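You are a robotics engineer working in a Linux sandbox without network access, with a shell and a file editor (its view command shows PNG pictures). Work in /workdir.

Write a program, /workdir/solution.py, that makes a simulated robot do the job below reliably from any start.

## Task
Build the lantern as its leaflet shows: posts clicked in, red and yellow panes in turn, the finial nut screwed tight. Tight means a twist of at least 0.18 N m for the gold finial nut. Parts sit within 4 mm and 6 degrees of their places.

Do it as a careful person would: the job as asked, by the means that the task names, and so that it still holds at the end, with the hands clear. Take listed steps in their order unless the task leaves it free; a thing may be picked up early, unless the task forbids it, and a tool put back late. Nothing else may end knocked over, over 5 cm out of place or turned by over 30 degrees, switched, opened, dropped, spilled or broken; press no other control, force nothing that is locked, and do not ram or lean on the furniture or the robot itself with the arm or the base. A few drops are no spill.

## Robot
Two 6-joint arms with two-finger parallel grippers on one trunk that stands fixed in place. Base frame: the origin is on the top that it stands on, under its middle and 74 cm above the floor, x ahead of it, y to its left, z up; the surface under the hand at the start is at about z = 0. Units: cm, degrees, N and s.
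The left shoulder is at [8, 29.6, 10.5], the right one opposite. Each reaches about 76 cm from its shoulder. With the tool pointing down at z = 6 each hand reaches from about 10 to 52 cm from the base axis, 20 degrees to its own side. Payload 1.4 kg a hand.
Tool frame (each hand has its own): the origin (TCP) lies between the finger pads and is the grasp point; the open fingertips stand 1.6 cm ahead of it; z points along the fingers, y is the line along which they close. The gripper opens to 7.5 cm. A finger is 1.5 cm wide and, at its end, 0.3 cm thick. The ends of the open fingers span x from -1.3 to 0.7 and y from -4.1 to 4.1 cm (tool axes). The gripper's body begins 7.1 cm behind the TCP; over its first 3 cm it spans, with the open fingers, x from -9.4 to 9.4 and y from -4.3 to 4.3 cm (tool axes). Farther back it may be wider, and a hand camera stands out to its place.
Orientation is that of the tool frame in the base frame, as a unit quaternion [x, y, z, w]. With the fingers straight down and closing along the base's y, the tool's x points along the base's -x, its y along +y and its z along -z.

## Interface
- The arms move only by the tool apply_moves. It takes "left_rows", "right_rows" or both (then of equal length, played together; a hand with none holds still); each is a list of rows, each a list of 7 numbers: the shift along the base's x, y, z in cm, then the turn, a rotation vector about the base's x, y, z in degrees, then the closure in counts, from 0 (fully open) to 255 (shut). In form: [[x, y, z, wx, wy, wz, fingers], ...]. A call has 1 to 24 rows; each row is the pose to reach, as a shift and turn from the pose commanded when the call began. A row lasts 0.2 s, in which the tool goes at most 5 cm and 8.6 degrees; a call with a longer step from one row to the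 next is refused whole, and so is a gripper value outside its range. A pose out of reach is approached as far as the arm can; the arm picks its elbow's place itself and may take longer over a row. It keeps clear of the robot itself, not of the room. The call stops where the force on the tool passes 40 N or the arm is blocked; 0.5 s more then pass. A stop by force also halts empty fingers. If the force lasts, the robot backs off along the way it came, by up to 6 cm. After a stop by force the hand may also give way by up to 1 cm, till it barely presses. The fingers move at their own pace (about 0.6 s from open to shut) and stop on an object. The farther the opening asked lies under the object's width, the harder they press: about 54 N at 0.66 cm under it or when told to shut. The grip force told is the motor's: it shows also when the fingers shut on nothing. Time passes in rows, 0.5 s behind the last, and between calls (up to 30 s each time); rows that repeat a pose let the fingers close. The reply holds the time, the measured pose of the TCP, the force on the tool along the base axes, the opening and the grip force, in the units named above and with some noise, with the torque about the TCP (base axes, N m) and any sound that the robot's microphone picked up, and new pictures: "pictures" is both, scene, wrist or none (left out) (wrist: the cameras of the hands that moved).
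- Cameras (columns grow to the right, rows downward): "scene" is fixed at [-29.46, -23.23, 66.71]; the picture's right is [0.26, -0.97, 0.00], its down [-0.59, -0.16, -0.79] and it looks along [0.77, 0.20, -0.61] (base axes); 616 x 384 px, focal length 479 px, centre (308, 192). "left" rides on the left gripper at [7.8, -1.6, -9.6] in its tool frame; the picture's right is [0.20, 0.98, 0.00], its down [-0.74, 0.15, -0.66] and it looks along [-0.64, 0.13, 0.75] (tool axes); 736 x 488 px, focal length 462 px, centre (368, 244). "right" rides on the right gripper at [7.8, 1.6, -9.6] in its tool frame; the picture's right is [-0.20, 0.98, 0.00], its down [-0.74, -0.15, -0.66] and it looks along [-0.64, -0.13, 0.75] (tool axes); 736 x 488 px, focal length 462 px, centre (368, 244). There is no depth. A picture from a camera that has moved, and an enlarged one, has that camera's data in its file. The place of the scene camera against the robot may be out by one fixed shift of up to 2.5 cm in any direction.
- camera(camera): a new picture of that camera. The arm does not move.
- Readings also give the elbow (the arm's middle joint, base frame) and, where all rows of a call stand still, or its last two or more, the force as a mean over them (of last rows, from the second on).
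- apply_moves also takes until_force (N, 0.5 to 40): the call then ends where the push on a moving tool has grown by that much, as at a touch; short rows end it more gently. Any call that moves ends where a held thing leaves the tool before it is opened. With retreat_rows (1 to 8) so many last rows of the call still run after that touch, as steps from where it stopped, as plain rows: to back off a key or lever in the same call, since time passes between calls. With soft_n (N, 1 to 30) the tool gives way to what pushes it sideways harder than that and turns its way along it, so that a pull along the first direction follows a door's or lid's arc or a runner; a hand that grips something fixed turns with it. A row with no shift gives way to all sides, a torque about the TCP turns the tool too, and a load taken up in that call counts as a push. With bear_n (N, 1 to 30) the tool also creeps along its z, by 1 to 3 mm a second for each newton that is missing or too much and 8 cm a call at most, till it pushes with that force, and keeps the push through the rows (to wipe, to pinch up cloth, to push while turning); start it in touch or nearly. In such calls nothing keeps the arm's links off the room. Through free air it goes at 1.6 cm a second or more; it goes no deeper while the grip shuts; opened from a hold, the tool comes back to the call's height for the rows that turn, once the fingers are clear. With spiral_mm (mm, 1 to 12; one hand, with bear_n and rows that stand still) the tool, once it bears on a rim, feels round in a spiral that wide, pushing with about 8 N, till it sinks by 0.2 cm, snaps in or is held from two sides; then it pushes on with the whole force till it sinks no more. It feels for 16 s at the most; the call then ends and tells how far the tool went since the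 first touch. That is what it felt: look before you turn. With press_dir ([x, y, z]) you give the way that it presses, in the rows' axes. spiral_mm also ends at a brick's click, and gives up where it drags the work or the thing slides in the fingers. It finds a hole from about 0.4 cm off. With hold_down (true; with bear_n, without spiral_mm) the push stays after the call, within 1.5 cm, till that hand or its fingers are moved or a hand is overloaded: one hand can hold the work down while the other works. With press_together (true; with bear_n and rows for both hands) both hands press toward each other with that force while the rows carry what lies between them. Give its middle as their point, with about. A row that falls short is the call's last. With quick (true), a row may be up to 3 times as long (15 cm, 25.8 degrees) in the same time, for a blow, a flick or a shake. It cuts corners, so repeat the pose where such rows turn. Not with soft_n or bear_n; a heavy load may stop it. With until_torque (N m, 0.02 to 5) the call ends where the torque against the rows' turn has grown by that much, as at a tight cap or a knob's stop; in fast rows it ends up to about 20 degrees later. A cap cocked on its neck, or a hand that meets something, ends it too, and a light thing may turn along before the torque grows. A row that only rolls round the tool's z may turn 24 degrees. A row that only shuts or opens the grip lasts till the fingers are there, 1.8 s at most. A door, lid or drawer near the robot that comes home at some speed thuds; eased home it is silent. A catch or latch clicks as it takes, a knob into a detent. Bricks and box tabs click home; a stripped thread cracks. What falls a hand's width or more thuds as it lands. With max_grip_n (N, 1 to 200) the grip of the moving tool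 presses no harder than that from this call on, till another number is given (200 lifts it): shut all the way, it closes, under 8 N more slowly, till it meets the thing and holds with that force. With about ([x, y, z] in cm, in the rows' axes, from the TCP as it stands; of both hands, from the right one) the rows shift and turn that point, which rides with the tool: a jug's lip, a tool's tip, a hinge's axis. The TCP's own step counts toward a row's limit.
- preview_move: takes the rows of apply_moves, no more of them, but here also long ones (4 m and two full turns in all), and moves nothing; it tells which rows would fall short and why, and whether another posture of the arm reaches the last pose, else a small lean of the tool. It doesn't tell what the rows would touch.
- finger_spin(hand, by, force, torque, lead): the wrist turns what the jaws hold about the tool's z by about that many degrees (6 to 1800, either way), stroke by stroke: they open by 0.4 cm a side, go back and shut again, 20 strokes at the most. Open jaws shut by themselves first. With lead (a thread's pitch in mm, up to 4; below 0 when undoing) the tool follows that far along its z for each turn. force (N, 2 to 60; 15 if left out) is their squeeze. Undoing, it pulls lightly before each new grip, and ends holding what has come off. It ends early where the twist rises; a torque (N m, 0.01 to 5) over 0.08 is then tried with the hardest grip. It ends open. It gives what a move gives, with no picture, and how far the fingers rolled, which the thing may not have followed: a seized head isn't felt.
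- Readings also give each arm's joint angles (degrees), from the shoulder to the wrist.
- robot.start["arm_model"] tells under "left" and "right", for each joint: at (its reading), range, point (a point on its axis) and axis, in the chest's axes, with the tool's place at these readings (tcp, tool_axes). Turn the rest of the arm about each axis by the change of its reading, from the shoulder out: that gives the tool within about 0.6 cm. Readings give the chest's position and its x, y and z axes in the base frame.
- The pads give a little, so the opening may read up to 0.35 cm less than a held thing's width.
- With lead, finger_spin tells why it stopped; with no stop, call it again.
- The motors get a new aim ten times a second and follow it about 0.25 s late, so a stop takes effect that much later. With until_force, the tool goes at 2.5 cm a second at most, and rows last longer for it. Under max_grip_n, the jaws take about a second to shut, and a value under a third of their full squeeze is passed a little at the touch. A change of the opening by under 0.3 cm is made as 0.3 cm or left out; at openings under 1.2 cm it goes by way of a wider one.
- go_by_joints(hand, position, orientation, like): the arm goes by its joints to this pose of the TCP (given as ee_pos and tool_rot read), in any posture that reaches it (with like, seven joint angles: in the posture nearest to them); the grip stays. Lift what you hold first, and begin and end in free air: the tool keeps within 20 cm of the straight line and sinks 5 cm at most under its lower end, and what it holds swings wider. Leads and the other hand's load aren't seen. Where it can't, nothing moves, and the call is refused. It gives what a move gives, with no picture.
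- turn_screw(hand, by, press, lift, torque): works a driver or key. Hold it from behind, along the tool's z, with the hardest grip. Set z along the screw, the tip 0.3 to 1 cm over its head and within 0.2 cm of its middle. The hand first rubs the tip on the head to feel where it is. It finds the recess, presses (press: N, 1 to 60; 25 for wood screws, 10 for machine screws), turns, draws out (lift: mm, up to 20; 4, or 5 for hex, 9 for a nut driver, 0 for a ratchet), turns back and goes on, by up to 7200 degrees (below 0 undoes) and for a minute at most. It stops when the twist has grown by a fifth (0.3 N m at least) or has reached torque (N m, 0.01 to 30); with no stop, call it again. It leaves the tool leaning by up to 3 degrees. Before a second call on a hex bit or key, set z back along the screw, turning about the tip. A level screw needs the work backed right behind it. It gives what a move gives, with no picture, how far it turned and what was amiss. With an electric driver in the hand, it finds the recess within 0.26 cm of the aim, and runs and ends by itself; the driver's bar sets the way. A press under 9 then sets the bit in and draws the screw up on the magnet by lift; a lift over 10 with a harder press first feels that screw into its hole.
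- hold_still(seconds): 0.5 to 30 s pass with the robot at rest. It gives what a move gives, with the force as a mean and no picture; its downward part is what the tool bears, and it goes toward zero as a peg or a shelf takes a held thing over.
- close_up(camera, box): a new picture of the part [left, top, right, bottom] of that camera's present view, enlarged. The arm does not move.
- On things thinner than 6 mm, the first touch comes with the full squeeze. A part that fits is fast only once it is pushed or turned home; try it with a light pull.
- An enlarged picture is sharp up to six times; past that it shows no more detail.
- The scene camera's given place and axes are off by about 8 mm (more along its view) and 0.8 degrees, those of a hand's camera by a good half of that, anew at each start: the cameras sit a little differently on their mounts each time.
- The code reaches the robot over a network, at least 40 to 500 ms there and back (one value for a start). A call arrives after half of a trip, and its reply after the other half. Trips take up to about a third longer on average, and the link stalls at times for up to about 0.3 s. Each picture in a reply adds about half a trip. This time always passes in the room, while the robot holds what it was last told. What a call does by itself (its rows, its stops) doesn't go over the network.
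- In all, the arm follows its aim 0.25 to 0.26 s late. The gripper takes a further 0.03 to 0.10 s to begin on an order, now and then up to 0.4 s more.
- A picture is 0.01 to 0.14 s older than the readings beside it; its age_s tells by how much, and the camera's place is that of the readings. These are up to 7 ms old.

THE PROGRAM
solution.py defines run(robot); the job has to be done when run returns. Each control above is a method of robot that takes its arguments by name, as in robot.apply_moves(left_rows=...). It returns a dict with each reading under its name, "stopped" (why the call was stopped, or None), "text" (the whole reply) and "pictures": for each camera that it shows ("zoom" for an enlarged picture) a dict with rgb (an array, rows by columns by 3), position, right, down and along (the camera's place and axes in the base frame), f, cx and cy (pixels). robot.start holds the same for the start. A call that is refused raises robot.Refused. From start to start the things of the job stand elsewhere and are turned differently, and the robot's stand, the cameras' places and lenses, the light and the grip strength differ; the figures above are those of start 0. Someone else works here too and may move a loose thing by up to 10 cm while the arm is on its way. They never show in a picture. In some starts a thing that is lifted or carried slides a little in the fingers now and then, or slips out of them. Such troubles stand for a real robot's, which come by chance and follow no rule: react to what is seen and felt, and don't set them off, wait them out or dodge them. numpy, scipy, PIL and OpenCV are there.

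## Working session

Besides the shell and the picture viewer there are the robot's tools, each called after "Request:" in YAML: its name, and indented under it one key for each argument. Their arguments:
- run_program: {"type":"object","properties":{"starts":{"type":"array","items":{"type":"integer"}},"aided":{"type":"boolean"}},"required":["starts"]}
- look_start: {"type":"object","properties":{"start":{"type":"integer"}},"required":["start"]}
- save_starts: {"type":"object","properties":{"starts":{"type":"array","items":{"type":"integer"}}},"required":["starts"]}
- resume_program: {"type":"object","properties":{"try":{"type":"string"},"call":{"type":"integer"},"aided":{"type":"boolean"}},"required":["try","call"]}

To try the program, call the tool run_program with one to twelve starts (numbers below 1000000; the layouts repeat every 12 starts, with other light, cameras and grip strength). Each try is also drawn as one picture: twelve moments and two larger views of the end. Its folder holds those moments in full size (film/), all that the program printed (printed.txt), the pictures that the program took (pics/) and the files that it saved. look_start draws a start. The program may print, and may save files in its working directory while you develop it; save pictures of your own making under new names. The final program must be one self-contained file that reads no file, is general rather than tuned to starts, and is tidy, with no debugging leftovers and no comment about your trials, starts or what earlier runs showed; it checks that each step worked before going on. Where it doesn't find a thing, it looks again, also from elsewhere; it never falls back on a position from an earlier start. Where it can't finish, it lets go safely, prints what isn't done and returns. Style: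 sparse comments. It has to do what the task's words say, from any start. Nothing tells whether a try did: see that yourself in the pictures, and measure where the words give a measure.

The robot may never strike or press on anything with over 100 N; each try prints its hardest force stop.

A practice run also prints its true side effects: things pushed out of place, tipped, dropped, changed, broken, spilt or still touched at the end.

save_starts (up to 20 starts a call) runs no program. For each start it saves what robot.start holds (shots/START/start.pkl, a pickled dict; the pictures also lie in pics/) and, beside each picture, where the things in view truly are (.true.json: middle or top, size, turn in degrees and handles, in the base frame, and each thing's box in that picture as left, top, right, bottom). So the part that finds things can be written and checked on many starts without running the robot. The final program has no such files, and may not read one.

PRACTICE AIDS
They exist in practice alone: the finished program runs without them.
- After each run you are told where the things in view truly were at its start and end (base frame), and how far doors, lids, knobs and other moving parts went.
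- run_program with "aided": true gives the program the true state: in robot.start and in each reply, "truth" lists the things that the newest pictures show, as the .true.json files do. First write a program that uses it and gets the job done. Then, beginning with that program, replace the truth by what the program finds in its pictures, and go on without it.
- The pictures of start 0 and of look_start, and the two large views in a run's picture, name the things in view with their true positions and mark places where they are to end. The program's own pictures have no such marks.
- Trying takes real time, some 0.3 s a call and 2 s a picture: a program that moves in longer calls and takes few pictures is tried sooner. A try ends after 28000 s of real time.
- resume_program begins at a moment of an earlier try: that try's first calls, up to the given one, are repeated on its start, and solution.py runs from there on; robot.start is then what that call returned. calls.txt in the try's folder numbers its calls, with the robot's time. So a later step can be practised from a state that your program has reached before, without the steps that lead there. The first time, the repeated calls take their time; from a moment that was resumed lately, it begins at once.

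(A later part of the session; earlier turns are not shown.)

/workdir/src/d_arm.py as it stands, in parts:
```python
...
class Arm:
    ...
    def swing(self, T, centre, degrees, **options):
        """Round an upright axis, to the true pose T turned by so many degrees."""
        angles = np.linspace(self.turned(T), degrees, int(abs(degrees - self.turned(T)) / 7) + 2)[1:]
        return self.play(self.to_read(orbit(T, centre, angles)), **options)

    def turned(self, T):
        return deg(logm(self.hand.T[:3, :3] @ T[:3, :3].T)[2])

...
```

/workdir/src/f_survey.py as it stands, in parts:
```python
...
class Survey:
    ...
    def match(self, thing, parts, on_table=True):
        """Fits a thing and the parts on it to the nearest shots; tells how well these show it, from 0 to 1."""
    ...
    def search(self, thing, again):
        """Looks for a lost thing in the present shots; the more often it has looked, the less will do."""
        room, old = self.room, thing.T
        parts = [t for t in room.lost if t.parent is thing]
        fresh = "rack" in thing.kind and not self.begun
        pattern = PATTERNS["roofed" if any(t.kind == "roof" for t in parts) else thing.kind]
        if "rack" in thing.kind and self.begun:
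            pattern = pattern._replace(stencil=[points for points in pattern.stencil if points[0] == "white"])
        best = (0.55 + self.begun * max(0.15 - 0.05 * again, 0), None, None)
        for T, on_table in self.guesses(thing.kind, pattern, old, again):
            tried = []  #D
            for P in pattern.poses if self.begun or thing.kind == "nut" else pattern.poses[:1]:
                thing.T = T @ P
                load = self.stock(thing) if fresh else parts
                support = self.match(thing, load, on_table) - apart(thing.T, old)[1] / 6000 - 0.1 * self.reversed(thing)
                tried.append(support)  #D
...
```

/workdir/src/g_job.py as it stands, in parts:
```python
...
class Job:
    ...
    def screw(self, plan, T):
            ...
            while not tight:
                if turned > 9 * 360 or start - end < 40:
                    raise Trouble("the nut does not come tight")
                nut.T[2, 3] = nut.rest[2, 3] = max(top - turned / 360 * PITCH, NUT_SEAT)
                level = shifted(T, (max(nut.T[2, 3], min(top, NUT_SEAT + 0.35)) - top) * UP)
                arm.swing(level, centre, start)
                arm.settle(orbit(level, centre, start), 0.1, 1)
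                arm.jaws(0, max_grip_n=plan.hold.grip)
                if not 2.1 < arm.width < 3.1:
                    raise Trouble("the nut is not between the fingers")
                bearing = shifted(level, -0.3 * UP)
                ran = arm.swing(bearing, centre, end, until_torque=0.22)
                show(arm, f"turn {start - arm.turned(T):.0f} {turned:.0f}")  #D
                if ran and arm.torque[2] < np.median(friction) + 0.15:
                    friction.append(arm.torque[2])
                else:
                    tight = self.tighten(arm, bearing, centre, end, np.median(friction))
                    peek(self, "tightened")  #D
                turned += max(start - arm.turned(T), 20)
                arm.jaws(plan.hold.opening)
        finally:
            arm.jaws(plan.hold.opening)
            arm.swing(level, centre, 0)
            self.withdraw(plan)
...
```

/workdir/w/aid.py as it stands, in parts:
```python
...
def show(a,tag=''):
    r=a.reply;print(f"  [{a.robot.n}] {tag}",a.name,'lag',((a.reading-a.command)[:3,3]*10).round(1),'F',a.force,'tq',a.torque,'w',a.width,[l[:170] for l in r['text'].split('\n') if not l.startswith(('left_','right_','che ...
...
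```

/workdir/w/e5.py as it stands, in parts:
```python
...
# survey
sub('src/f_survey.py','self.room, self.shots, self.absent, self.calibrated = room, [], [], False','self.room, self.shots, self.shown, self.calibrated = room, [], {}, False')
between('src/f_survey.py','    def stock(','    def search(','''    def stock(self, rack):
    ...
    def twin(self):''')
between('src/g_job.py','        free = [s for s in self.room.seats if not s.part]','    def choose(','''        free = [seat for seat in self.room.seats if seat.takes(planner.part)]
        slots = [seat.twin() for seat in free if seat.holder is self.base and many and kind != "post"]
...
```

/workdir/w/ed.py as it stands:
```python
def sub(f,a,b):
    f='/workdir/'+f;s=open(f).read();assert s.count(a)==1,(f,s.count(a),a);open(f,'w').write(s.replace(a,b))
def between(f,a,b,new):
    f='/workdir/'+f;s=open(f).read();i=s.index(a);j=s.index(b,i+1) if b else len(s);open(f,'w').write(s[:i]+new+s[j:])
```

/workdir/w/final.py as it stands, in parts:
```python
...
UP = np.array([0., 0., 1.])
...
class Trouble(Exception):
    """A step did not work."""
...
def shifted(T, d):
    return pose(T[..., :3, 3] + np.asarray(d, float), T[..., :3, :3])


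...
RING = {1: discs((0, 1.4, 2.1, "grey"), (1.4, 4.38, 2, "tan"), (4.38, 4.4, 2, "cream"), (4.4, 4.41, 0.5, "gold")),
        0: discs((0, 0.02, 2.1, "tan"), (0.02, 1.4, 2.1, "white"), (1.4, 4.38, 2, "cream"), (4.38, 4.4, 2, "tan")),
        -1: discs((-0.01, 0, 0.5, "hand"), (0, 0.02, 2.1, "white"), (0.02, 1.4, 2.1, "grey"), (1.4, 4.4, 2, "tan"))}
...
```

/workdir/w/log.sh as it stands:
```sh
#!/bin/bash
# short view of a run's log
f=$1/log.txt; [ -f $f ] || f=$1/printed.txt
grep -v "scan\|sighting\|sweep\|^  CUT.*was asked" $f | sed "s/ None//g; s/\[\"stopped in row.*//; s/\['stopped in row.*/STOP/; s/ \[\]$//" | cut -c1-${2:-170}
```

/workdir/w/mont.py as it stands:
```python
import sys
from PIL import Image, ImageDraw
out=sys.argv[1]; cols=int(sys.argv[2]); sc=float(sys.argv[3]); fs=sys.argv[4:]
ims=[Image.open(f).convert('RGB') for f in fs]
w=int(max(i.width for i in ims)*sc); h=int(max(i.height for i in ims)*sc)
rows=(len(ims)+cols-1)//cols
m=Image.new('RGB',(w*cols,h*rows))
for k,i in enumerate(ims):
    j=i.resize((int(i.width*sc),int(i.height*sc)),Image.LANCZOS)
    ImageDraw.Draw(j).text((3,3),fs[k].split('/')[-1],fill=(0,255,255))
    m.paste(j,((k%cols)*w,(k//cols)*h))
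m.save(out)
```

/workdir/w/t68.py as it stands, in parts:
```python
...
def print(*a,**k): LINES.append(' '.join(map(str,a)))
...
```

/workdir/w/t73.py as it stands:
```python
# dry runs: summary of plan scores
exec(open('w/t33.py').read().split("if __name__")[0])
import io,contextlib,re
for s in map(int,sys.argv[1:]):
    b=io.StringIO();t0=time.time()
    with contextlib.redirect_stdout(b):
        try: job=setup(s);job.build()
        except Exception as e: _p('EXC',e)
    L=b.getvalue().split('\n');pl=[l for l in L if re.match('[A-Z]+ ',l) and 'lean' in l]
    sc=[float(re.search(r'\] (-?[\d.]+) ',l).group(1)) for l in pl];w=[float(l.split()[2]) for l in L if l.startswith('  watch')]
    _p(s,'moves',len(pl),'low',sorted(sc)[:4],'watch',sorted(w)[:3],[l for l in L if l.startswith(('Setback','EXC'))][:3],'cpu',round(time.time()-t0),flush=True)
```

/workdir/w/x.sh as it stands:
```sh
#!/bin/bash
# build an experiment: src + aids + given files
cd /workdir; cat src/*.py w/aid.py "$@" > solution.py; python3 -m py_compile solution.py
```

```bash
cd /workdir && w/log.sh runs/044_start326 250 | sed -n '186,245p;362,386p;398,425p'; grep -n "CUT left 915" runs/044_start326/log.txt | cut -c1-900
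```

```text
  confirm yellow [ 0.99 82.73] 0.1 0.7
CHECKPOINT 453 t=818
YELLOW DETOUR [ 32.9 -28.8   0.5] 6.7 right lean 35.0 35.0
  [458] fix pane rack: 1.00:3 all 1.00:79 palm(5.9,0.7) pane rack(0.5,0.2)
  [461] fix pane rack: 1.00:32 all 0.99:147 palm(1.2,0.3) pane rack(0.6,0.4)
  [465] closed right lag [-0.7  0.8  0.8] F [-0.5 -0.3 -0.8] tq [-0.05  0.01  0.  ] w 5.03
  watch 576 13.6 [[33. 12. 22.]] [-42.  11.  81.  59. -25.  50.]
  [471] fix pane rack: 1.00:58/1.00:124 all 1.00:183 | 1.00:175/1.00:67 all 1.00:243 palm(2.1,0.5) palm(7.0,0.5) yellow(1.1,0.7) pane rack(0.9,0.6)
  [477] fix pane rack: 1.00:67/1.00:123 all 1.00:190 | 1.00:191/0.94:70 all 0.98:262 palm(0.4,0.1) palm(0.3,0.0) yellow(0.3,0.2) pane rack(0.1,0.1)
  miss [0.13 0.53]
  [482] lower 0.7 at [ 0.55 -0.03  1.32] right lag [6.3 0.1 8.4] F [-0.3 -0.7  6.5] tq [0.06 0.16 0.06] w 5.07
  [486] fix pane rack: 0.99:62/1.00:126 all 0.99:189 | 1.00:190/1.00:72 all 1.00:263 palm(0.7,0.2) palm(0.2,0.0) yellow(12.5,9.3) pane rack(0.3,0.0)
  miss [0.1  9.43]
  [490] fix pane rack: 1.00:56/1.00:125 all 1.00:181 | 0.99:191/0.94:68 all 0.98:260 palm(0.6,0.1) palm(0.2,0.0) yellow(0.2,0.2) pane rack(0.2,0.0)
  miss [0.07 0.24]
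  [493] lower 0.7 at [ 0.43 -0.07  1.24] right lag [2.  0.4 5.9] F [-0.2  1.5  4.4] tq [-0.1   0.14  0.  ] w 5.07
  [498] fix pane rack: 1.00:54/0.99:125 all 0.99:179 | 1.00:191/0.97:71 all 0.99:263 palm(0.4,0.1) palm(0.3,0.1) yellow(5.3,3.9) pane rack(0.2,0.0)
  miss [0.07 4.28]
  [502] fix pane rack: 1.00:48/1.00:125 all 1.00:173 | 1.00:190/0.94:68 all 0.98:259 palm(0.3,0.1) palm(0.2,0.0) yellow(0.1,0.2) pane rack(0.0,0.1)
  miss [0.04 0.28]
  [505] lower 0.7 at [ 0.31 -0.01  1.18] right lag [ 1.6 -0.2  5.3] F [-0.1 -1.   3.1] tq [-0.08  0.03  0.04] w 5.07
  [510] fix pane rack: 0.98:48/0.99:125 all 0.99:174 | 0.98:191/1.00:70 all 0.99:262 palm(0.7,0.2) palm(0.5,0.1) yellow(3.4,2.4) pane rack(0.3,0.1)
  miss [0.08 2.54]
  [514] fix pane rack: 1.00:44/0.99:125 all 0.99:170 | 1.00:190/0.94:69 all 0.98:260 palm(0.9,0.1) palm(0.4,0.0) yellow(0.0,0.1) pane rack(0.3,0.0)
  miss [0.05 0.37]
  [519] lower 0.7 at [ 0.62 -0.07  1.42] right lag [ 4.5 -0.1  8.3] F [-0.7 -1.4  5. ] tq [-0.02  0.12  0.03] w 5.07
  [523] fix pane rack: 0.98:40/0.98:128 all 0.98:169 | 0.99:190/0.96:72 all 0.98:262 palm(0.5,0.1) palm(0.3,0.1) yellow(8.6,6.3) pane rack(0.2,0.0)
  miss [0.12 6.25]
  [527] fix pane rack: 1.00:34/0.98:126 all 0.99:161 | 1.00:189/0.92:70 all 0.98:260 palm(0.3,0.0) palm(0.1,0.1) yellow(0.1,0.2) pane rack(0.1,0.0)
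  miss [0.06 0.43]
  [532] lower 0.7 at [ 0.45 -0.14  1.41] right lag [ 4.1 -0.9  7.5] F [-2.4 -0.9  2.3] tq [0.01 0.16 0.07] w 5.07
  [536] fix pane rack: 1.00:34/1.00:128 all 1.00:162 | 0.99:188/0.97:71 all 0.98:259 palm(0.4,0.1) palm(0.2,0.1) yellow(10.0,7.1) pane rack(0.1,0.0)
  miss [0.11 7.18]
  [540] fix pane rack: 1.00:31/1.00:128 all 1.00:160 | 1.00:190/0.94:70 all 0.98:261 palm(0.4,0.1) palm(0.3,0.1) yellow(0.1,0.2) pane rack(0.2,0.1)
  miss [0.1  0.39]
  [543] lower 0.7 at [0.36 0.03 1.47] right lag [ 1.8 -0.   6.8] F [-1.3 -0.1  3.9] tq [-0.03  0.16  0.06] w 5.07
  [547] fix pane rack: 1.00:30/1.00:129 all 1.00:160 | 0.99:189/0.97:71 all 0.98:261 palm(0.5,0.1) palm(0.2,0.0) yellow(4.9,3.5) pane rack(0.2,0.0)
  miss [0.06 3.56]
  [551] fix pane rack: 1.00:22/0.97:129 all 0.97:152 | 1.00:191/0.94:69 all 0.98:260 palm(0.3,0.1) palm(0.1,0.0) yellow(0.1,0.1) pane rack(0.1,0.0)
  miss [0.13 0.26]
  [559] lower 0.7 at [0.32 0.02 1.41] right lag [ 1.3 -0.1  7.2] F [-1.5 -1.8  4.6] tq [-0.06  0.17  0.04] w 5.07
  [564] fix pane rack: 1.00:23/0.99:130 all 0.99:153 | 1.00:191/0.97:71 all 0.99:263 palm(0.4,0.1) palm(0.2,0.1) yellow(4.7,3.3) pane rack(0.1,0.0)
  miss [0.09 3.74]
  [568] fix pane rack: 1.00:9/0.99:130 all 0.99:139 | 1.00:190/0.93:69 all 0.98:260 palm(0.8,0.1) palm(0.4,0.1) yellow(0.2,0.2) pane rack(0.4,0.1)
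  miss [0.08 0.48]
  [576] lower 0.7 at [0.2  0.01 1.27] right lag [1.6 0.2 6. ] F [-1.9  0.6  4.6] tq [-0.06  0.14  0.01] w 5.07
  [581] fix pane rack: 1.00:11/0.99:131 all 0.99:143 | 1.00:192/0.97:71 all 0.99:264 palm(0.6,0.0) palm(0.3,0.0) yellow(5.2,3.6) pane rack(0.2,0.0)
  miss [0.09 3.84]
  [585] fix pane rack: 0.00:0/0.99:131 all 0.99:131 | 0.99:190/0.93:70 all 0.97:261 palm(0.2,0.0) palm(0.1,0.0) yellow(0.2,0.2) pane rack(0.1,0.0)
  miss [0.11 0.3 ]
  [588] lower 0.7 at [ 0.09 -0.07  1.3 ] right lag [-0.2 -0.6  3.9] F [ 0.3 -0.2  2.1] tq [-0.03  0.02  0.03] w 5.07
Setback: the red does not go in
  review base 0.74 [0.1 0.2] [0.7 1.  0.8 0.6 0.7]
  review pane rack 0.79 [0.6 0.1] [0.8]
  review post rack 0.79 [0.7 0.1] [0.9]
  review roof 0.9 [0.2 0.1] [0.9]
  review nut 0.79 [0.1 0.6] [0.9]
CHECKPOINT 616 t=1053
  [620] lower -0.1 at [ 0.07  0.03 -0.11] right lag [-0.4 -2.1  3.8] F [-0.5 -0.1  3.4] tq [-0.15  0.1   0.  ] w 5.07
CHECKPOINT 622 t=1068
  [882] touch [ 0.02 -0.01  0.48] left lag [-0.9  2.   2.7] F [-0.1 -1.7  1. ] tq [ 0.06  0.05 -0.04] w 2.61
  [883] touch [ 0.06 -0.16  0.36] left lag [-0.4  0.4  3.1] F [-2.   5.2 -2.9] tq [-0.01  0.02  0.01] w 2.61
  [884] touch [-0.07 -0.09  0.29] left lag [-1.1 -0.6  3.8] F [ 1.9 -4.6  5.3] tq [ 0.07  0.09 -0.05] w 2.5
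  [885] touch [ 0.04 -0.02  0.28] left lag [-0.8 -0.8  5.3] F [ 0.8 -3.5  6.7] tq [0.17 0.01 0.03] w 2.5
  [886] touch [ 0.05 -0.04  0.23] left lag [-0.3 -1.2  6.3] F [-1.9  5.7  0.8] tq [ 0.01 -0.02  0.02] w 2.5
  [887] first turn -60 45 free 0.24 left lag [-0. -1.  3.] F [-3.   6.8 -4.3] tq [-0.04 -0.01  0.04] w 2.5
  [888] pull left lag [-0.1  0.7  3.3] F [-3.3  4.6 -4.4] tq [-0.06 -0.02  0.03] w 2.5
  [894] fix base: 0.00:0/0.73:46 all 0.86:209 | 1.00:4/0.83:24 all 0.71:123 palm(1.0,0.1) palm(0.5,0.1) nut(2.0,0.2) base(0.4,0.3)
  miss [0.22 0.51]
  [897] touch [ 0.08 -0.07  1.32] left lag [ 0.5 -0.2  3.3] F [-0.4  0.3 -1.7] tq [-0.03 -0.02  0.02] w 2.5
  [898] touch [-0.08 -0.    1.19] left lag [-0.3 -0.2  3.5] F [-0.9  2.5 -2.1] tq [-0.05  0.    0.01] w 2.5
  [899] touch [-0.1   0.1   0.98] left lag [-1.3  0.8  2.8] F [-0.4  3.1 -2. ] tq [-0.01 -0.02  0.09] w 2.5
  [900] touch [0.02 0.07 0.64] left lag [-1.2  1.4  0.9] F [ 1.1 -5.4  2.5] tq [ 0.06 -0.02  0.07] w 2.5
  [901] touch [0.03 0.06 0.62] left lag [-0.9  2.   2.2] F [ 0.  -0.4 -1.8] tq [ 0.08 -0.03  0.01] w 2.5
  [902] touch [ 0.03 -0.23  0.37] left lag [-0.6 -0.3  1.3] F [-3.2  1.5 -4.7] tq [ 0.51 -0.23 -0.02] w 2.54
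  [903] touch [-0.   -0.34  0.33] left lag [-0.6 -3.8  2.5] F [-1.2  2.9 -2.9] tq [-0.1  -0.01 -0.02] w 2.5
  [904] touch [ 0.07 -0.29  0.28] left lag [ 0.  -6.7  3.5] F [-0.7  1.4 -0.6] tq [-0.01 -0.02  0.01] w 2.5
  [905] touch [ 0.08 -0.26  0.23] left lag [ 0.8 -9.3  4.6] F [-1.7  3.6 -1.7] tq [-0.02  0.02 -0.01] w 2.5
  [906] touch [ 0.07 -0.24  0.22] left lag [  1.5 -11.7   6.1] F [ 0.2 -6.5  6.5] tq [ 0.07  0.02 -0.04] w 2.5
  [907] first turn -60 50 free 0.24 left lag [ 1.1 -3.2  2.5] F [ 1.9 -6.6  3.5] tq [-0.08 -0.08  0.08] w 2.5
  [908] pull left lag [-1.   0.5 -1.7] F [ -2.6   7.3 -14.8] tq [-0.2  -0.02  0.03] w 2.5
  strokes -70 45 [20.25 -8.29 14.18]
  CUT left 915 q [-70.  24.  65.  71.  14. -33.] tcp [21.62 -8.87 16.51] cam [11.55 -4.51 22.34] elbow [10.39, 18.09, 34.7] F [-1.   2.8 -1. ] ["left joints allow a turn about the tool's z of: [160.0, -80.0]", 'stopped in row 4 (left hand): the held 
  [915] turn 21 0 left lag [0. 0. 0.] F [-1.   2.8 -1. ] tq [-0.03 -0.08  0.04] w 0.0 STOP
  [916] tighten 22 0.10 left lag [10.3 -6.5  4.7] F [ 4.  -2.   6.5] tq [0.06 0.16 0.01] w 0.0
  [932] turn 115 44 left lag [-4.9 -0.   1.6] F [-3.9  0.9  2.9] tq [-0.21 -0.57  0.12] w 2.5
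Setback: the nut is not between the fingers
  review base 0.9 [0.9 4. ] [0.9 0.9]
  review pane rack 0.96 [0.1 0.2] [1.]
  review post rack 0.93 [0.3 0. ] [1.]
CHECKPOINT 963 t=1789
  [966] fix base: 0.00:0 all 0.85:181 palm(4.8,0.5) base(0.4,0.0)
  [968] fix base: 0.00:0 all 0.83:205 palm(0.8,0.1) base(0.4,0.0)
  [970] closed right lag [-0.6 -0.2 -0.3] F [-1.3  1.8  6.2] tq [-0.31 -0.14 -0.02] w 2.65
  strokes -65 65 [20.07 -7.5  14.11]
  [976] turn 129 0 right lag [ 0.2 -0.1  2.4] F [-0.5 -1.1  7.2] tq [-0.54  0.09  0.08] w 2.54
  [981] turn 129 129 right lag [0.2 0.4 2.1] F [-1.2 -3.1  6.8] tq [ 0.03 -0.06  0.06] w 2.54
  [986] turn 129 258 right lag [-0.6  0.2  2.2] F [-4.2 -0.9  6. ] tq [-0.47 -0.16  0.09] w 2.54
  [991] turn 129 387 right lag [0.8 0.1 2.7] F [-1.8 -2.4  6.3] tq [-0.03 -0.19  0.08] w 2.54
  [995] turn 128 516 right lag [ 0.4 -0.1  2.2] F [0.  1.  9.8] tq [-0.82  0.26  0.08] w 2.54
  [999] turn 129 645 right lag [ 1.1 -0.1  2.1] F [0.6 1.  9.2] tq [-0.4   0.1   0.08] w 2.54
  [1003] turn 128 774 right lag [ 0.3 -0.1  2.2] F [0.7 0.6 3.9] tq [-0.75  0.32  0.1 ] w 2.54
  [1007] turn 129 902 right lag [ 1.3 -0.4  1.9] F [-1.9 -2.1  3.7] tq [-0.38  0.13  0.07] w 2.54
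  [1011] turn 129 1031 right lag [ 1.4 -0.2  1.7] F [-0.5 -0.8  5.5] tq [-0.58  0.21  0.07] w 2.54
  [1016] turn 130 1159 right lag [ 0.8 -0.   2.3] F [-3.1 -3.9  5.7] tq [ 0.15 -0.17  0.06] w 2.54
  [1021] turn 129 1289 right lag [0.6 0.2 1.4] F [ 0.4 -1.   4.3] tq [-0.62  0.28  0.05] w 2.54
  [1026] turn 129 1417 right lag [ 0.7 -0.   1.7] F [-1.  -1.5  6. ] tq [-0.47  0.08  0.09] w 2.5
  [1031] turn 129 1546 right lag [ 1.2 -0.1  2.2] F [ 0.9 -0.2  6.4] tq [-0.4   0.13  0.11] w 2.5
  [1036] turn 129 1675 right lag [ 1.  -0.1  3. ] F [-1.5 -1.1  9.3] tq [-0.44  0.04  0.05] w 2.5
  CUT right 1041 q [ 60. -16. 111.  57.  -3.   7.] tcp [19.79 -7.77 15.8 ] cam [ 12.02 -14.45  20.37] elbow [3.31, -34.71, 35.8] F [ 0.4 -1.   0.2] ["right joints allow a turn about the tool's z of: [120.0, -130.0]", 'stopped in row 11 (right hand): 
  [1041] turn 67 1804 right lag [0. 0. 0.] F [ 0.4 -1.   0.2] tq [ 0.09  0.12 -0.04] w 2.5 STOP
  [1042] tighten -4 0.08 right lag [1.  0.5 2.9] F [-1.8 -4.4  4. ] tq [ 0.13 -0.03  0.15] w 2.5
  [1043] tighten -6 0.08 right lag [0.9 0.7 2.9] F [-1.6 -3.7  4.9] tq [-0.09 -0.12  0.26] w 2.5
402:  CUT left 915 q [-70.  24.  65.  71.  14. -33.] tcp [21.62 -8.87 16.51] cam [11.55 -4.51 22.34] elbow [10.39, 18.09, 34.7] F [-1.   2.8 -1. ] ["left joints allow a turn about the tool's z of: [160.0, -80.0]", 'stopped in row 4 (left hand): the held thing left the tool; the commanded pose is now the measured one']
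```

```bash
cd /workdir && python3 w/mont.py /tmp/m.png 2 1 runs/044_start326/f0477_*.jpg runs/044_start326/f0486_*.jpg
```

```text
(no output)
```

View /tmp/m.png

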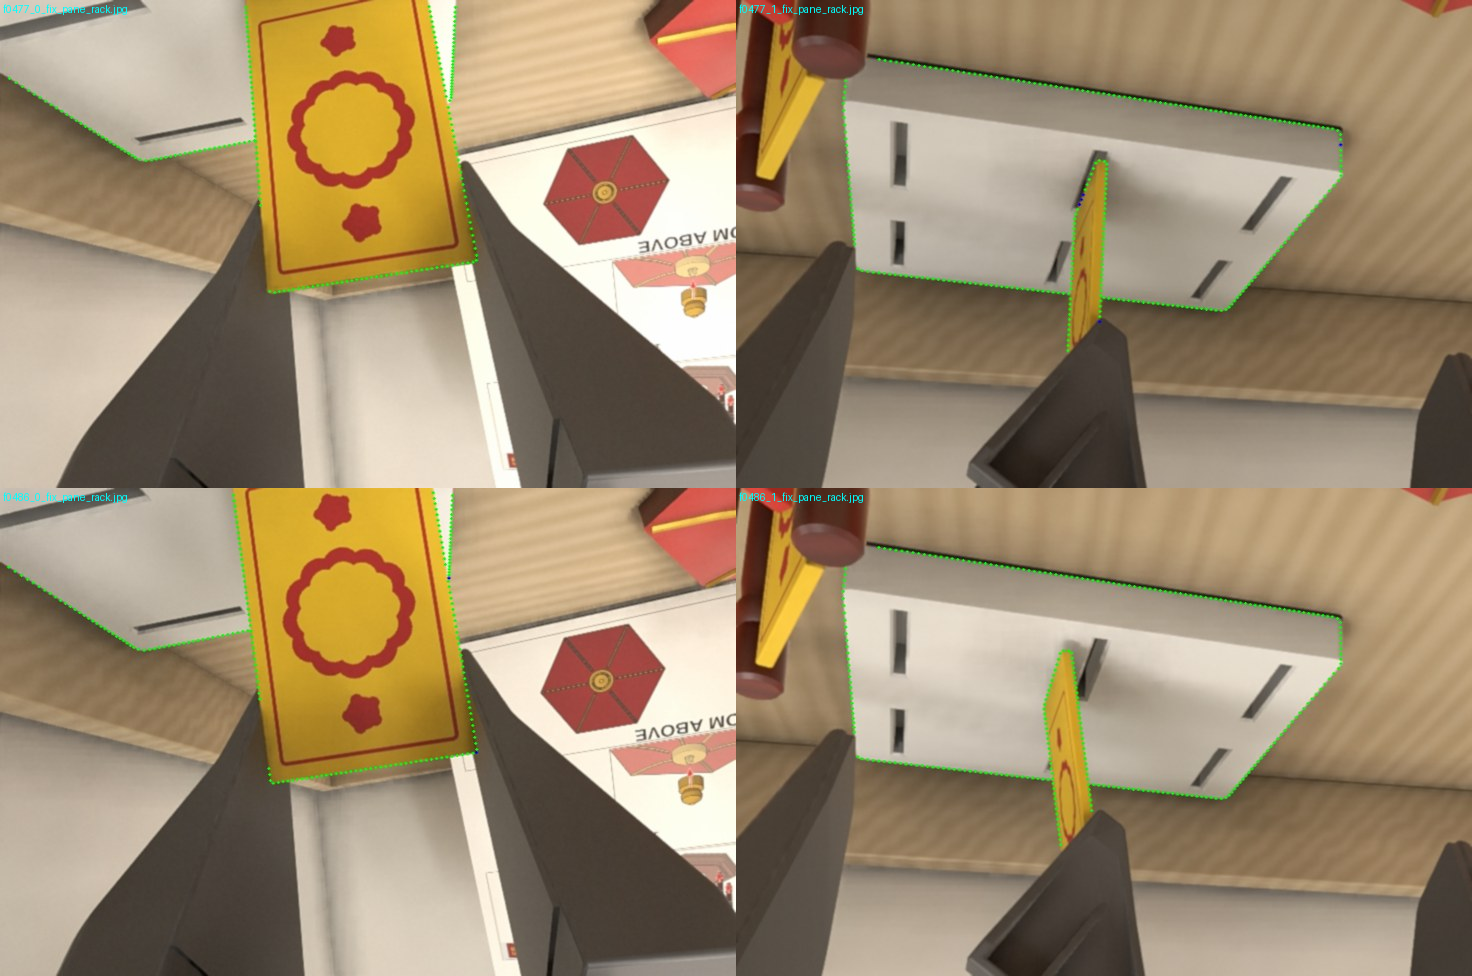

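```bash
cd /workdir && cat > w/t75.py <<'P'
import glob,re,collections
S=collections.defaultdict(list)
for f in sorted(glob.glob('runs/0[34][0-9]_*/log.txt')+glob.glob('runs/0[34][0-9]_*/dbg.txt')):
    if int(f[5:8])<30: continue
    cur=None
    for l in open(f):
        m=re.match(r'(RED|YELLOW|POST|RING|ROOF|NUT) (DETOUR)? ?\[(.*?)\] (\S+) (\w+) lean (\S+) (\S+)',l)
        if m: cur=dict(k=m[1].replace('YELLOW','RED'),d=bool(m[2]),run=f[5:].split('/')[0],n=0,w=None,arm=m[5],lean=m[7],p=m[3],x=[]);S[cur['k'],cur['d']].append(cur)
        elif l.startswith('CHECKPOINT'): cur=None
        elif cur and 'closed' in l: cur['w']=float(re.search(r' w (\S+)',l)[1])
        elif cur and re.search(r'lower (0.7|0.4|2.[89]|10.\d|11.\d) ',l): cur['n']+=1;cur['x'].append(re.search(r'at (\[.*?\])',l)[1])
for k,v in S.items():
    print(k,len(v),sorted(collections.Counter(c['n'] for c in v).items()))
for c in S['RED',True]:
    if c['n']>1 : print(c['run'],c['arm'],c['lean'],c['p'],c['w'],c['n'],c['x'][:3])
print([ (c['run'],c['arm'],c['lean'],c['p'],c['x']) for c in S['RED',True] if c['n']==1 and c['w']>4][:40])
P
python3 w/t75.py | cut -c1-3500
```

```text
('POST', False) 348 [(0, 41), (1, 294), (2, 6), (3, 5), (4, 2)]
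('RING', False) 81 [(0, 23), (1, 53), (3, 5)]
('RED', False) 276 [(0, 16), (1, 233), (2, 10), (3, 11), (4, 2), (5, 2), (8, 1), (9, 1)]
('RED', True) 90 [(0, 24), (1, 45), (2, 12), (3, 6), (4, 2), (9, 1)]
('ROOF', False) 38 [(1, 36), (2, 2)]
('NUT', True) 69 [(0, 69)]
('NUT', False) 41 [(0, 41)]
('RING', True) 19 [(0, 19)]
('POST', True) 66 [(0, 42), (1, 19), (2, 1), (3, 2), (4, 1), (9, 1)]
033_start134 right 35.0  33.  -28.8   0.5 5.03 2 ['[ 0.6  -0.07  1.37]', '[0.09 0.04 0.88]']
033_start139 right 35.0  35.9 -26.6   0.5 5.05 4 ['[ 0.47 -0.09  1.27]', '[ 0.61 -0.03  1.34]', '[ 0.5  -0.02  1.35]']
033_start141 right 10.0  32.4 -35.9   0.5 5.05 3 ['[ 0.12 -0.04  1.19]', '[ 0.33 -0.07  1.23]', '[ 0.06 -0.06  0.85]']
035_start209 right 25.0  34.8 -41.6   0.5 0.31 3 ['[-0.1  -0.03  1.31]', '[ 0.01 -0.16  1.56]', '[-0.1  -0.    0.81]']
035_start211 right 35.0  35.9 -25.7   0.5 5.05 2 ['[ 0.64 -0.21  1.28]', '[0.02 0.06 0.78]']
035_start214 right 35.0  38.  -26.3   0.5 5.03 2 ['[ 0.68 -0.05  1.38]', '[-0.02 -0.03  0.8 ]']
037_start218 right 35.0  33.1 -28.7   0.5 5.04 2 ['[ 0.65 -0.15  1.29]', '[-0.03 -0.08  0.83]']
037_start219 right 35.0  35.4 -26.    0.5 5.03 4 ['[1.1  0.08 1.34]', '[ 0.64 -0.04  1.42]', '[ 0.55 -0.05  1.24]']
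037_start227 right 60.0 52.8  9.9  0.5 0.32 3 ['[ 0.06 -0.06  1.17]', '[-0.03 -0.01  1.19]', '[-0.01 -0.03  0.86]']
039_start25 right 24.0  29.3 -31.1   0.6 5.04 3 ['[ 0.84 -0.16  1.18]', '[ 1.06 -0.07  1.34]', '[-0.02 -0.06  0.76]']
039_start31 right 60.0  41.7 -35.7   0.5 5.03 3 ['[0.47 0.05 1.3 ]', '[ 0.46 -0.11  1.4 ]', '[0.09 0.04 0.93]']
039_start31 right 30.0  35.9 -25.9   0.4 5.03 3 ['[ 0.62 -0.04  1.24]', '[ 0.64 -0.1   1.32]', '[-0.11  0.05  0.71]']
039_start31 right 65.0  41.7 -35.8   0.5 5.03 2 ['[ 0.38 -0.17  1.33]', '[-0.04  0.08  0.75]']
039_start31 right 60.0  43.4 -27.4   0.4 5.03 2 ['[ 0.34 -0.08  1.38]', '[0.01 0.03 0.92]']
039_start31 right 40.0  35.9 -25.9   0.5 5.03 2 ['[ 0.6  -0.12  1.34]', '[0.22 0.01 0.96]']
043_start308 right 30.0  23.3 -10.8   1.1 0.34 2 ['[-0.21  0.01  1.25]', '[-0.01  0.    0.77]']
043_start310 right 25.0  37.7 -26.7   0.5 5.05 2 ['[ 0.93 -0.01  1.32]', '[-0.1  -0.08  0.85]']
044_start322 right 15.0  38.1 -26.4   0.5 5.04 2 ['[ 0.44 -0.13  1.21]', '[-0.01  0.03  0.87]']
044_start323 left 45.0 52.8 10.   0.5 0.33 2 ['[ 0.01 -0.06  1.15]', '[-0.04 -0.03  0.86]']
044_start325 right 25.0  29.4 -31.    0.5 5.07 2 ['[ 0.65 -0.11  1.3 ]', '[ 0.32 -0.01  1.  ]']
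044_start326 right 35.0  32.9 -28.8   0.5 5.03 9 ['[ 0.55 -0.03  1.32]', '[ 0.43 -0.07  1.24]', '[ 0.31 -0.01  1.18]']
[('033_start133', 'right', '25.0', ' 29.8 -30.8   0.5', ['[ 0.   -0.06  0.68]']), ('033_start133', 'right', '35.0', ' 37.2 -32.3   0.5', ['[-0.02 -0.04  0.89]']), ('033_start139', 'right', '30.0', ' 36.  -26.2   0.5', ['[ 0.01 -0.04  0.75]']), ('033_start141', 'right', '35.0', ' 32.8 -27.4   0.5', ['[0.08 0.02 0.75]']), ('033_start142', 'right', '30.0', ' 38.1 -26.4   0.5', ['[ 0.03 -0.01  0.86]']), ('033_start142', 'right', '15.0', ' 38.1 -26.4   0.5', ['[-0.07  0.05  0.76]']), ('033_start142', 'right', '15.0', ' 38.1 -26.4   0.5', ['[ 0.07 -0.05  0.79]']), ('033_start142', 'right', '35.0', ' 38.2 -26.5   0.5', ['[-0.02  0.05  0.71]']), ('035_start211', 'right', '30.0', ' 36.  -25.7   0.5', ['[0.01 0.07 0.81]']), ('035_start214', 'right', '30.0', ' 37.9 -26.1   0.5', ['[ 0.09 -0.05  0.67]']), ('035_start214', 'right', '15.0', ' 37.9 -26.1   0.5', ['[-0.01  0.    0.81]']), ('035_start214', 'right', '15.0', ' 38.  -26.3   0.5', ['[-0.04 -0.03  0.77]']), ('036_start9', 'right', '10.0', ' 25.3 -27.4   0.5', ['[0.05 0.   0.81]']), ('037_start217', 'right', '25.0', ' 29.7 -30.8   0.5', ['[0.12 0.09 0.96]']), ('037_start217', 'right', '35.0', ' 36.9 -32.3   0.5', ['[ 0.05 -0.06  0.78]']), ('037_start219', 'right', '20.0', ' 35.5 -26.    0.5', ['[-0.04  0.    0.84]']), ('039_start25', 'right', '54.0', ' 35.  -41.    0.6', ['[-0.01 -0.04  0.76]']), ('039_start25', 'right', '54.0', ' 35.3 -41.    0.6', ['[ 0.01 -0.04  0.8 ]']), ('039_start25', 'right', '34.0', ' 37.  -32.7   0.5', ['[ 0.01 -0.    0.75]']), ('039_start26', 'right', '54.0', ' 40.5 -30.    0.4', ['[0.01 0.11 0.75]']), ('039_start26', 'right', '54.0', ' 40.5 -30.3   0.4', ['[-0.03  0.06  0.77]']), ('039_start26',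 'right', '34.0', ' 33.1 -29.2   0.5', ['[-0.02  0.    0.8 ]']), ('039_start7', 'left', '75.0', ' 35.8 -26.4   0.4', ['[0.02 0.   0.91]']), ('039_start7', 'right', '30.0', ' 35.8 -26.4   0.4', ['[0.06 0.02 0.84]']), ('039_start7', 'right', '70.0', ' 43.3 -27.7   0.4', ['[ 0.22 -0.    1.12]']), ('039_start7', 'right', '40.0', ' 35.9 -26.3   0.4', ['[ 0.02 -0.02  0.83]']), ('043_start310', 'right', '15.0', ' 37.8 -26.6   0.5', ['[-0.06 -0.06  0.86]']), ('043_start310', 'right', '15.0', ' 37.7 -26.6   0.5', ['[0.05 0.04 0.74]']), ('043_start310', 'right', '35.0', ' 37.8 -26.6   0.5', ['[-0.01  0.04  0.73]']), ('044_start321', 'right', '35.0', ' 32.8 -27.8   0.5', ['[-0.05 -0.02  0.72]']), ('044_start322', 'right', '30.0', ' 38.1 -26.4   0.5', ['[-0.03  0.08  0.81]']), ('044_start322', 'right', '15.0', ' 38.1 -26.4   0.5', ['[ 0.01 -0.06  0.79]']), ('044_start322', 'right', '35.0', ' 38.1 -26.4   0.5', ['[-0.02  0.01  0.85]']), ('044_start325', 'right', '35.0', ' 36.7 -32.4   0.5', ['[ 0.03 -0.06  0.82]']), ('044_start326', 'right', '55.0', ' 40.6 -30.3   0.4', ['[ 0.02 -0.11  0.97]'])]
```

```bash
cd /workdir && python3 - <<'P'
import sys; sys.path.insert(0,'w')
from ed import *
sub('src/f_survey.py','''        if "rack" in thing.kind and self.begun:
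''','''        if "rack" in thing.kind and self.begun and (len(parts) < 4 or again % 2):
''')
sub('src/g_job.py','''                if not 2.1 < arm.width < 3.1:
                    raise Trouble("the nut is not between the fingers")
                bearing = shifted(level, -0.3 * UP)
                ran = arm.swing(bearing, centre, end, until_torque=0.22)
                show(arm, f"turn {start - arm.turned(T):.0f} {turned:.0f}")  #D
''','''                bearing = shifted(level, -0.3 * UP)
                ran = 2.1 < arm.width < 3.1 and arm.swing(bearing, centre, end, until_torque=0.22)
                show(arm, f"turn {start - arm.turned(T):.0f} {turned:.0f}")  #D
                if not 2.1 < arm.width < 3.1:
                    raise Trouble("the nut is not between the fingers")
''')
P
w/x.sh w/x6.py; cat w/x6.py; python3 w/t73.py 0 2 | tail -5
```

```text
class Done(BaseException): pass
_run=run
import builtins
def print(*a,**k):
    if 'offline' not in vars(TAP[0]):
        with open('log.txt','a') as f: builtins.print(*a,file=f)
    if str(a[0]).startswith(('Setback','Giving','Not done','The lantern','cpu','  PRESS','A post')): builtins.print(*[str(x)[:160] for x in a[:4]],'[%d]'%TAP[0].n)
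_pe=traceback.print_exc
traceback.print_exc=lambda **k:print('Setback-TB',traceback.format_exc()[-1500:])
def run(robot):
    robot=Tap(robot)
    try:
        if 'STATE' in globals():
            job=loads(zlib.decompress(base64.b64decode(STATE)),robot);robot.n=STATE_N
            fresh=globals().get('upgrade');fresh and fresh(job)
            job.build()
        else: _run(robot)
    except Done: pass
    except Exception: traceback.print_exc()
    print('cpu',round(time.process_time()),'MB',__import__('resource').getrusage(0).ru_maxrss//1024,'calls',robot.n,'pics',robot.pics,'t',robot.last['time'])
def peek(job,tag): pass
def nut_hook(*a): pass
0 moves 17 low [1.9, 5.2, 7.0, 8.6] watch [9.7, 12.6, 12.6] [] cpu 31
2 moves 17 low [2.7, 4.1, 7.1, 9.3] watch [10.3, 10.6, 11.0] [] cpu 82
```

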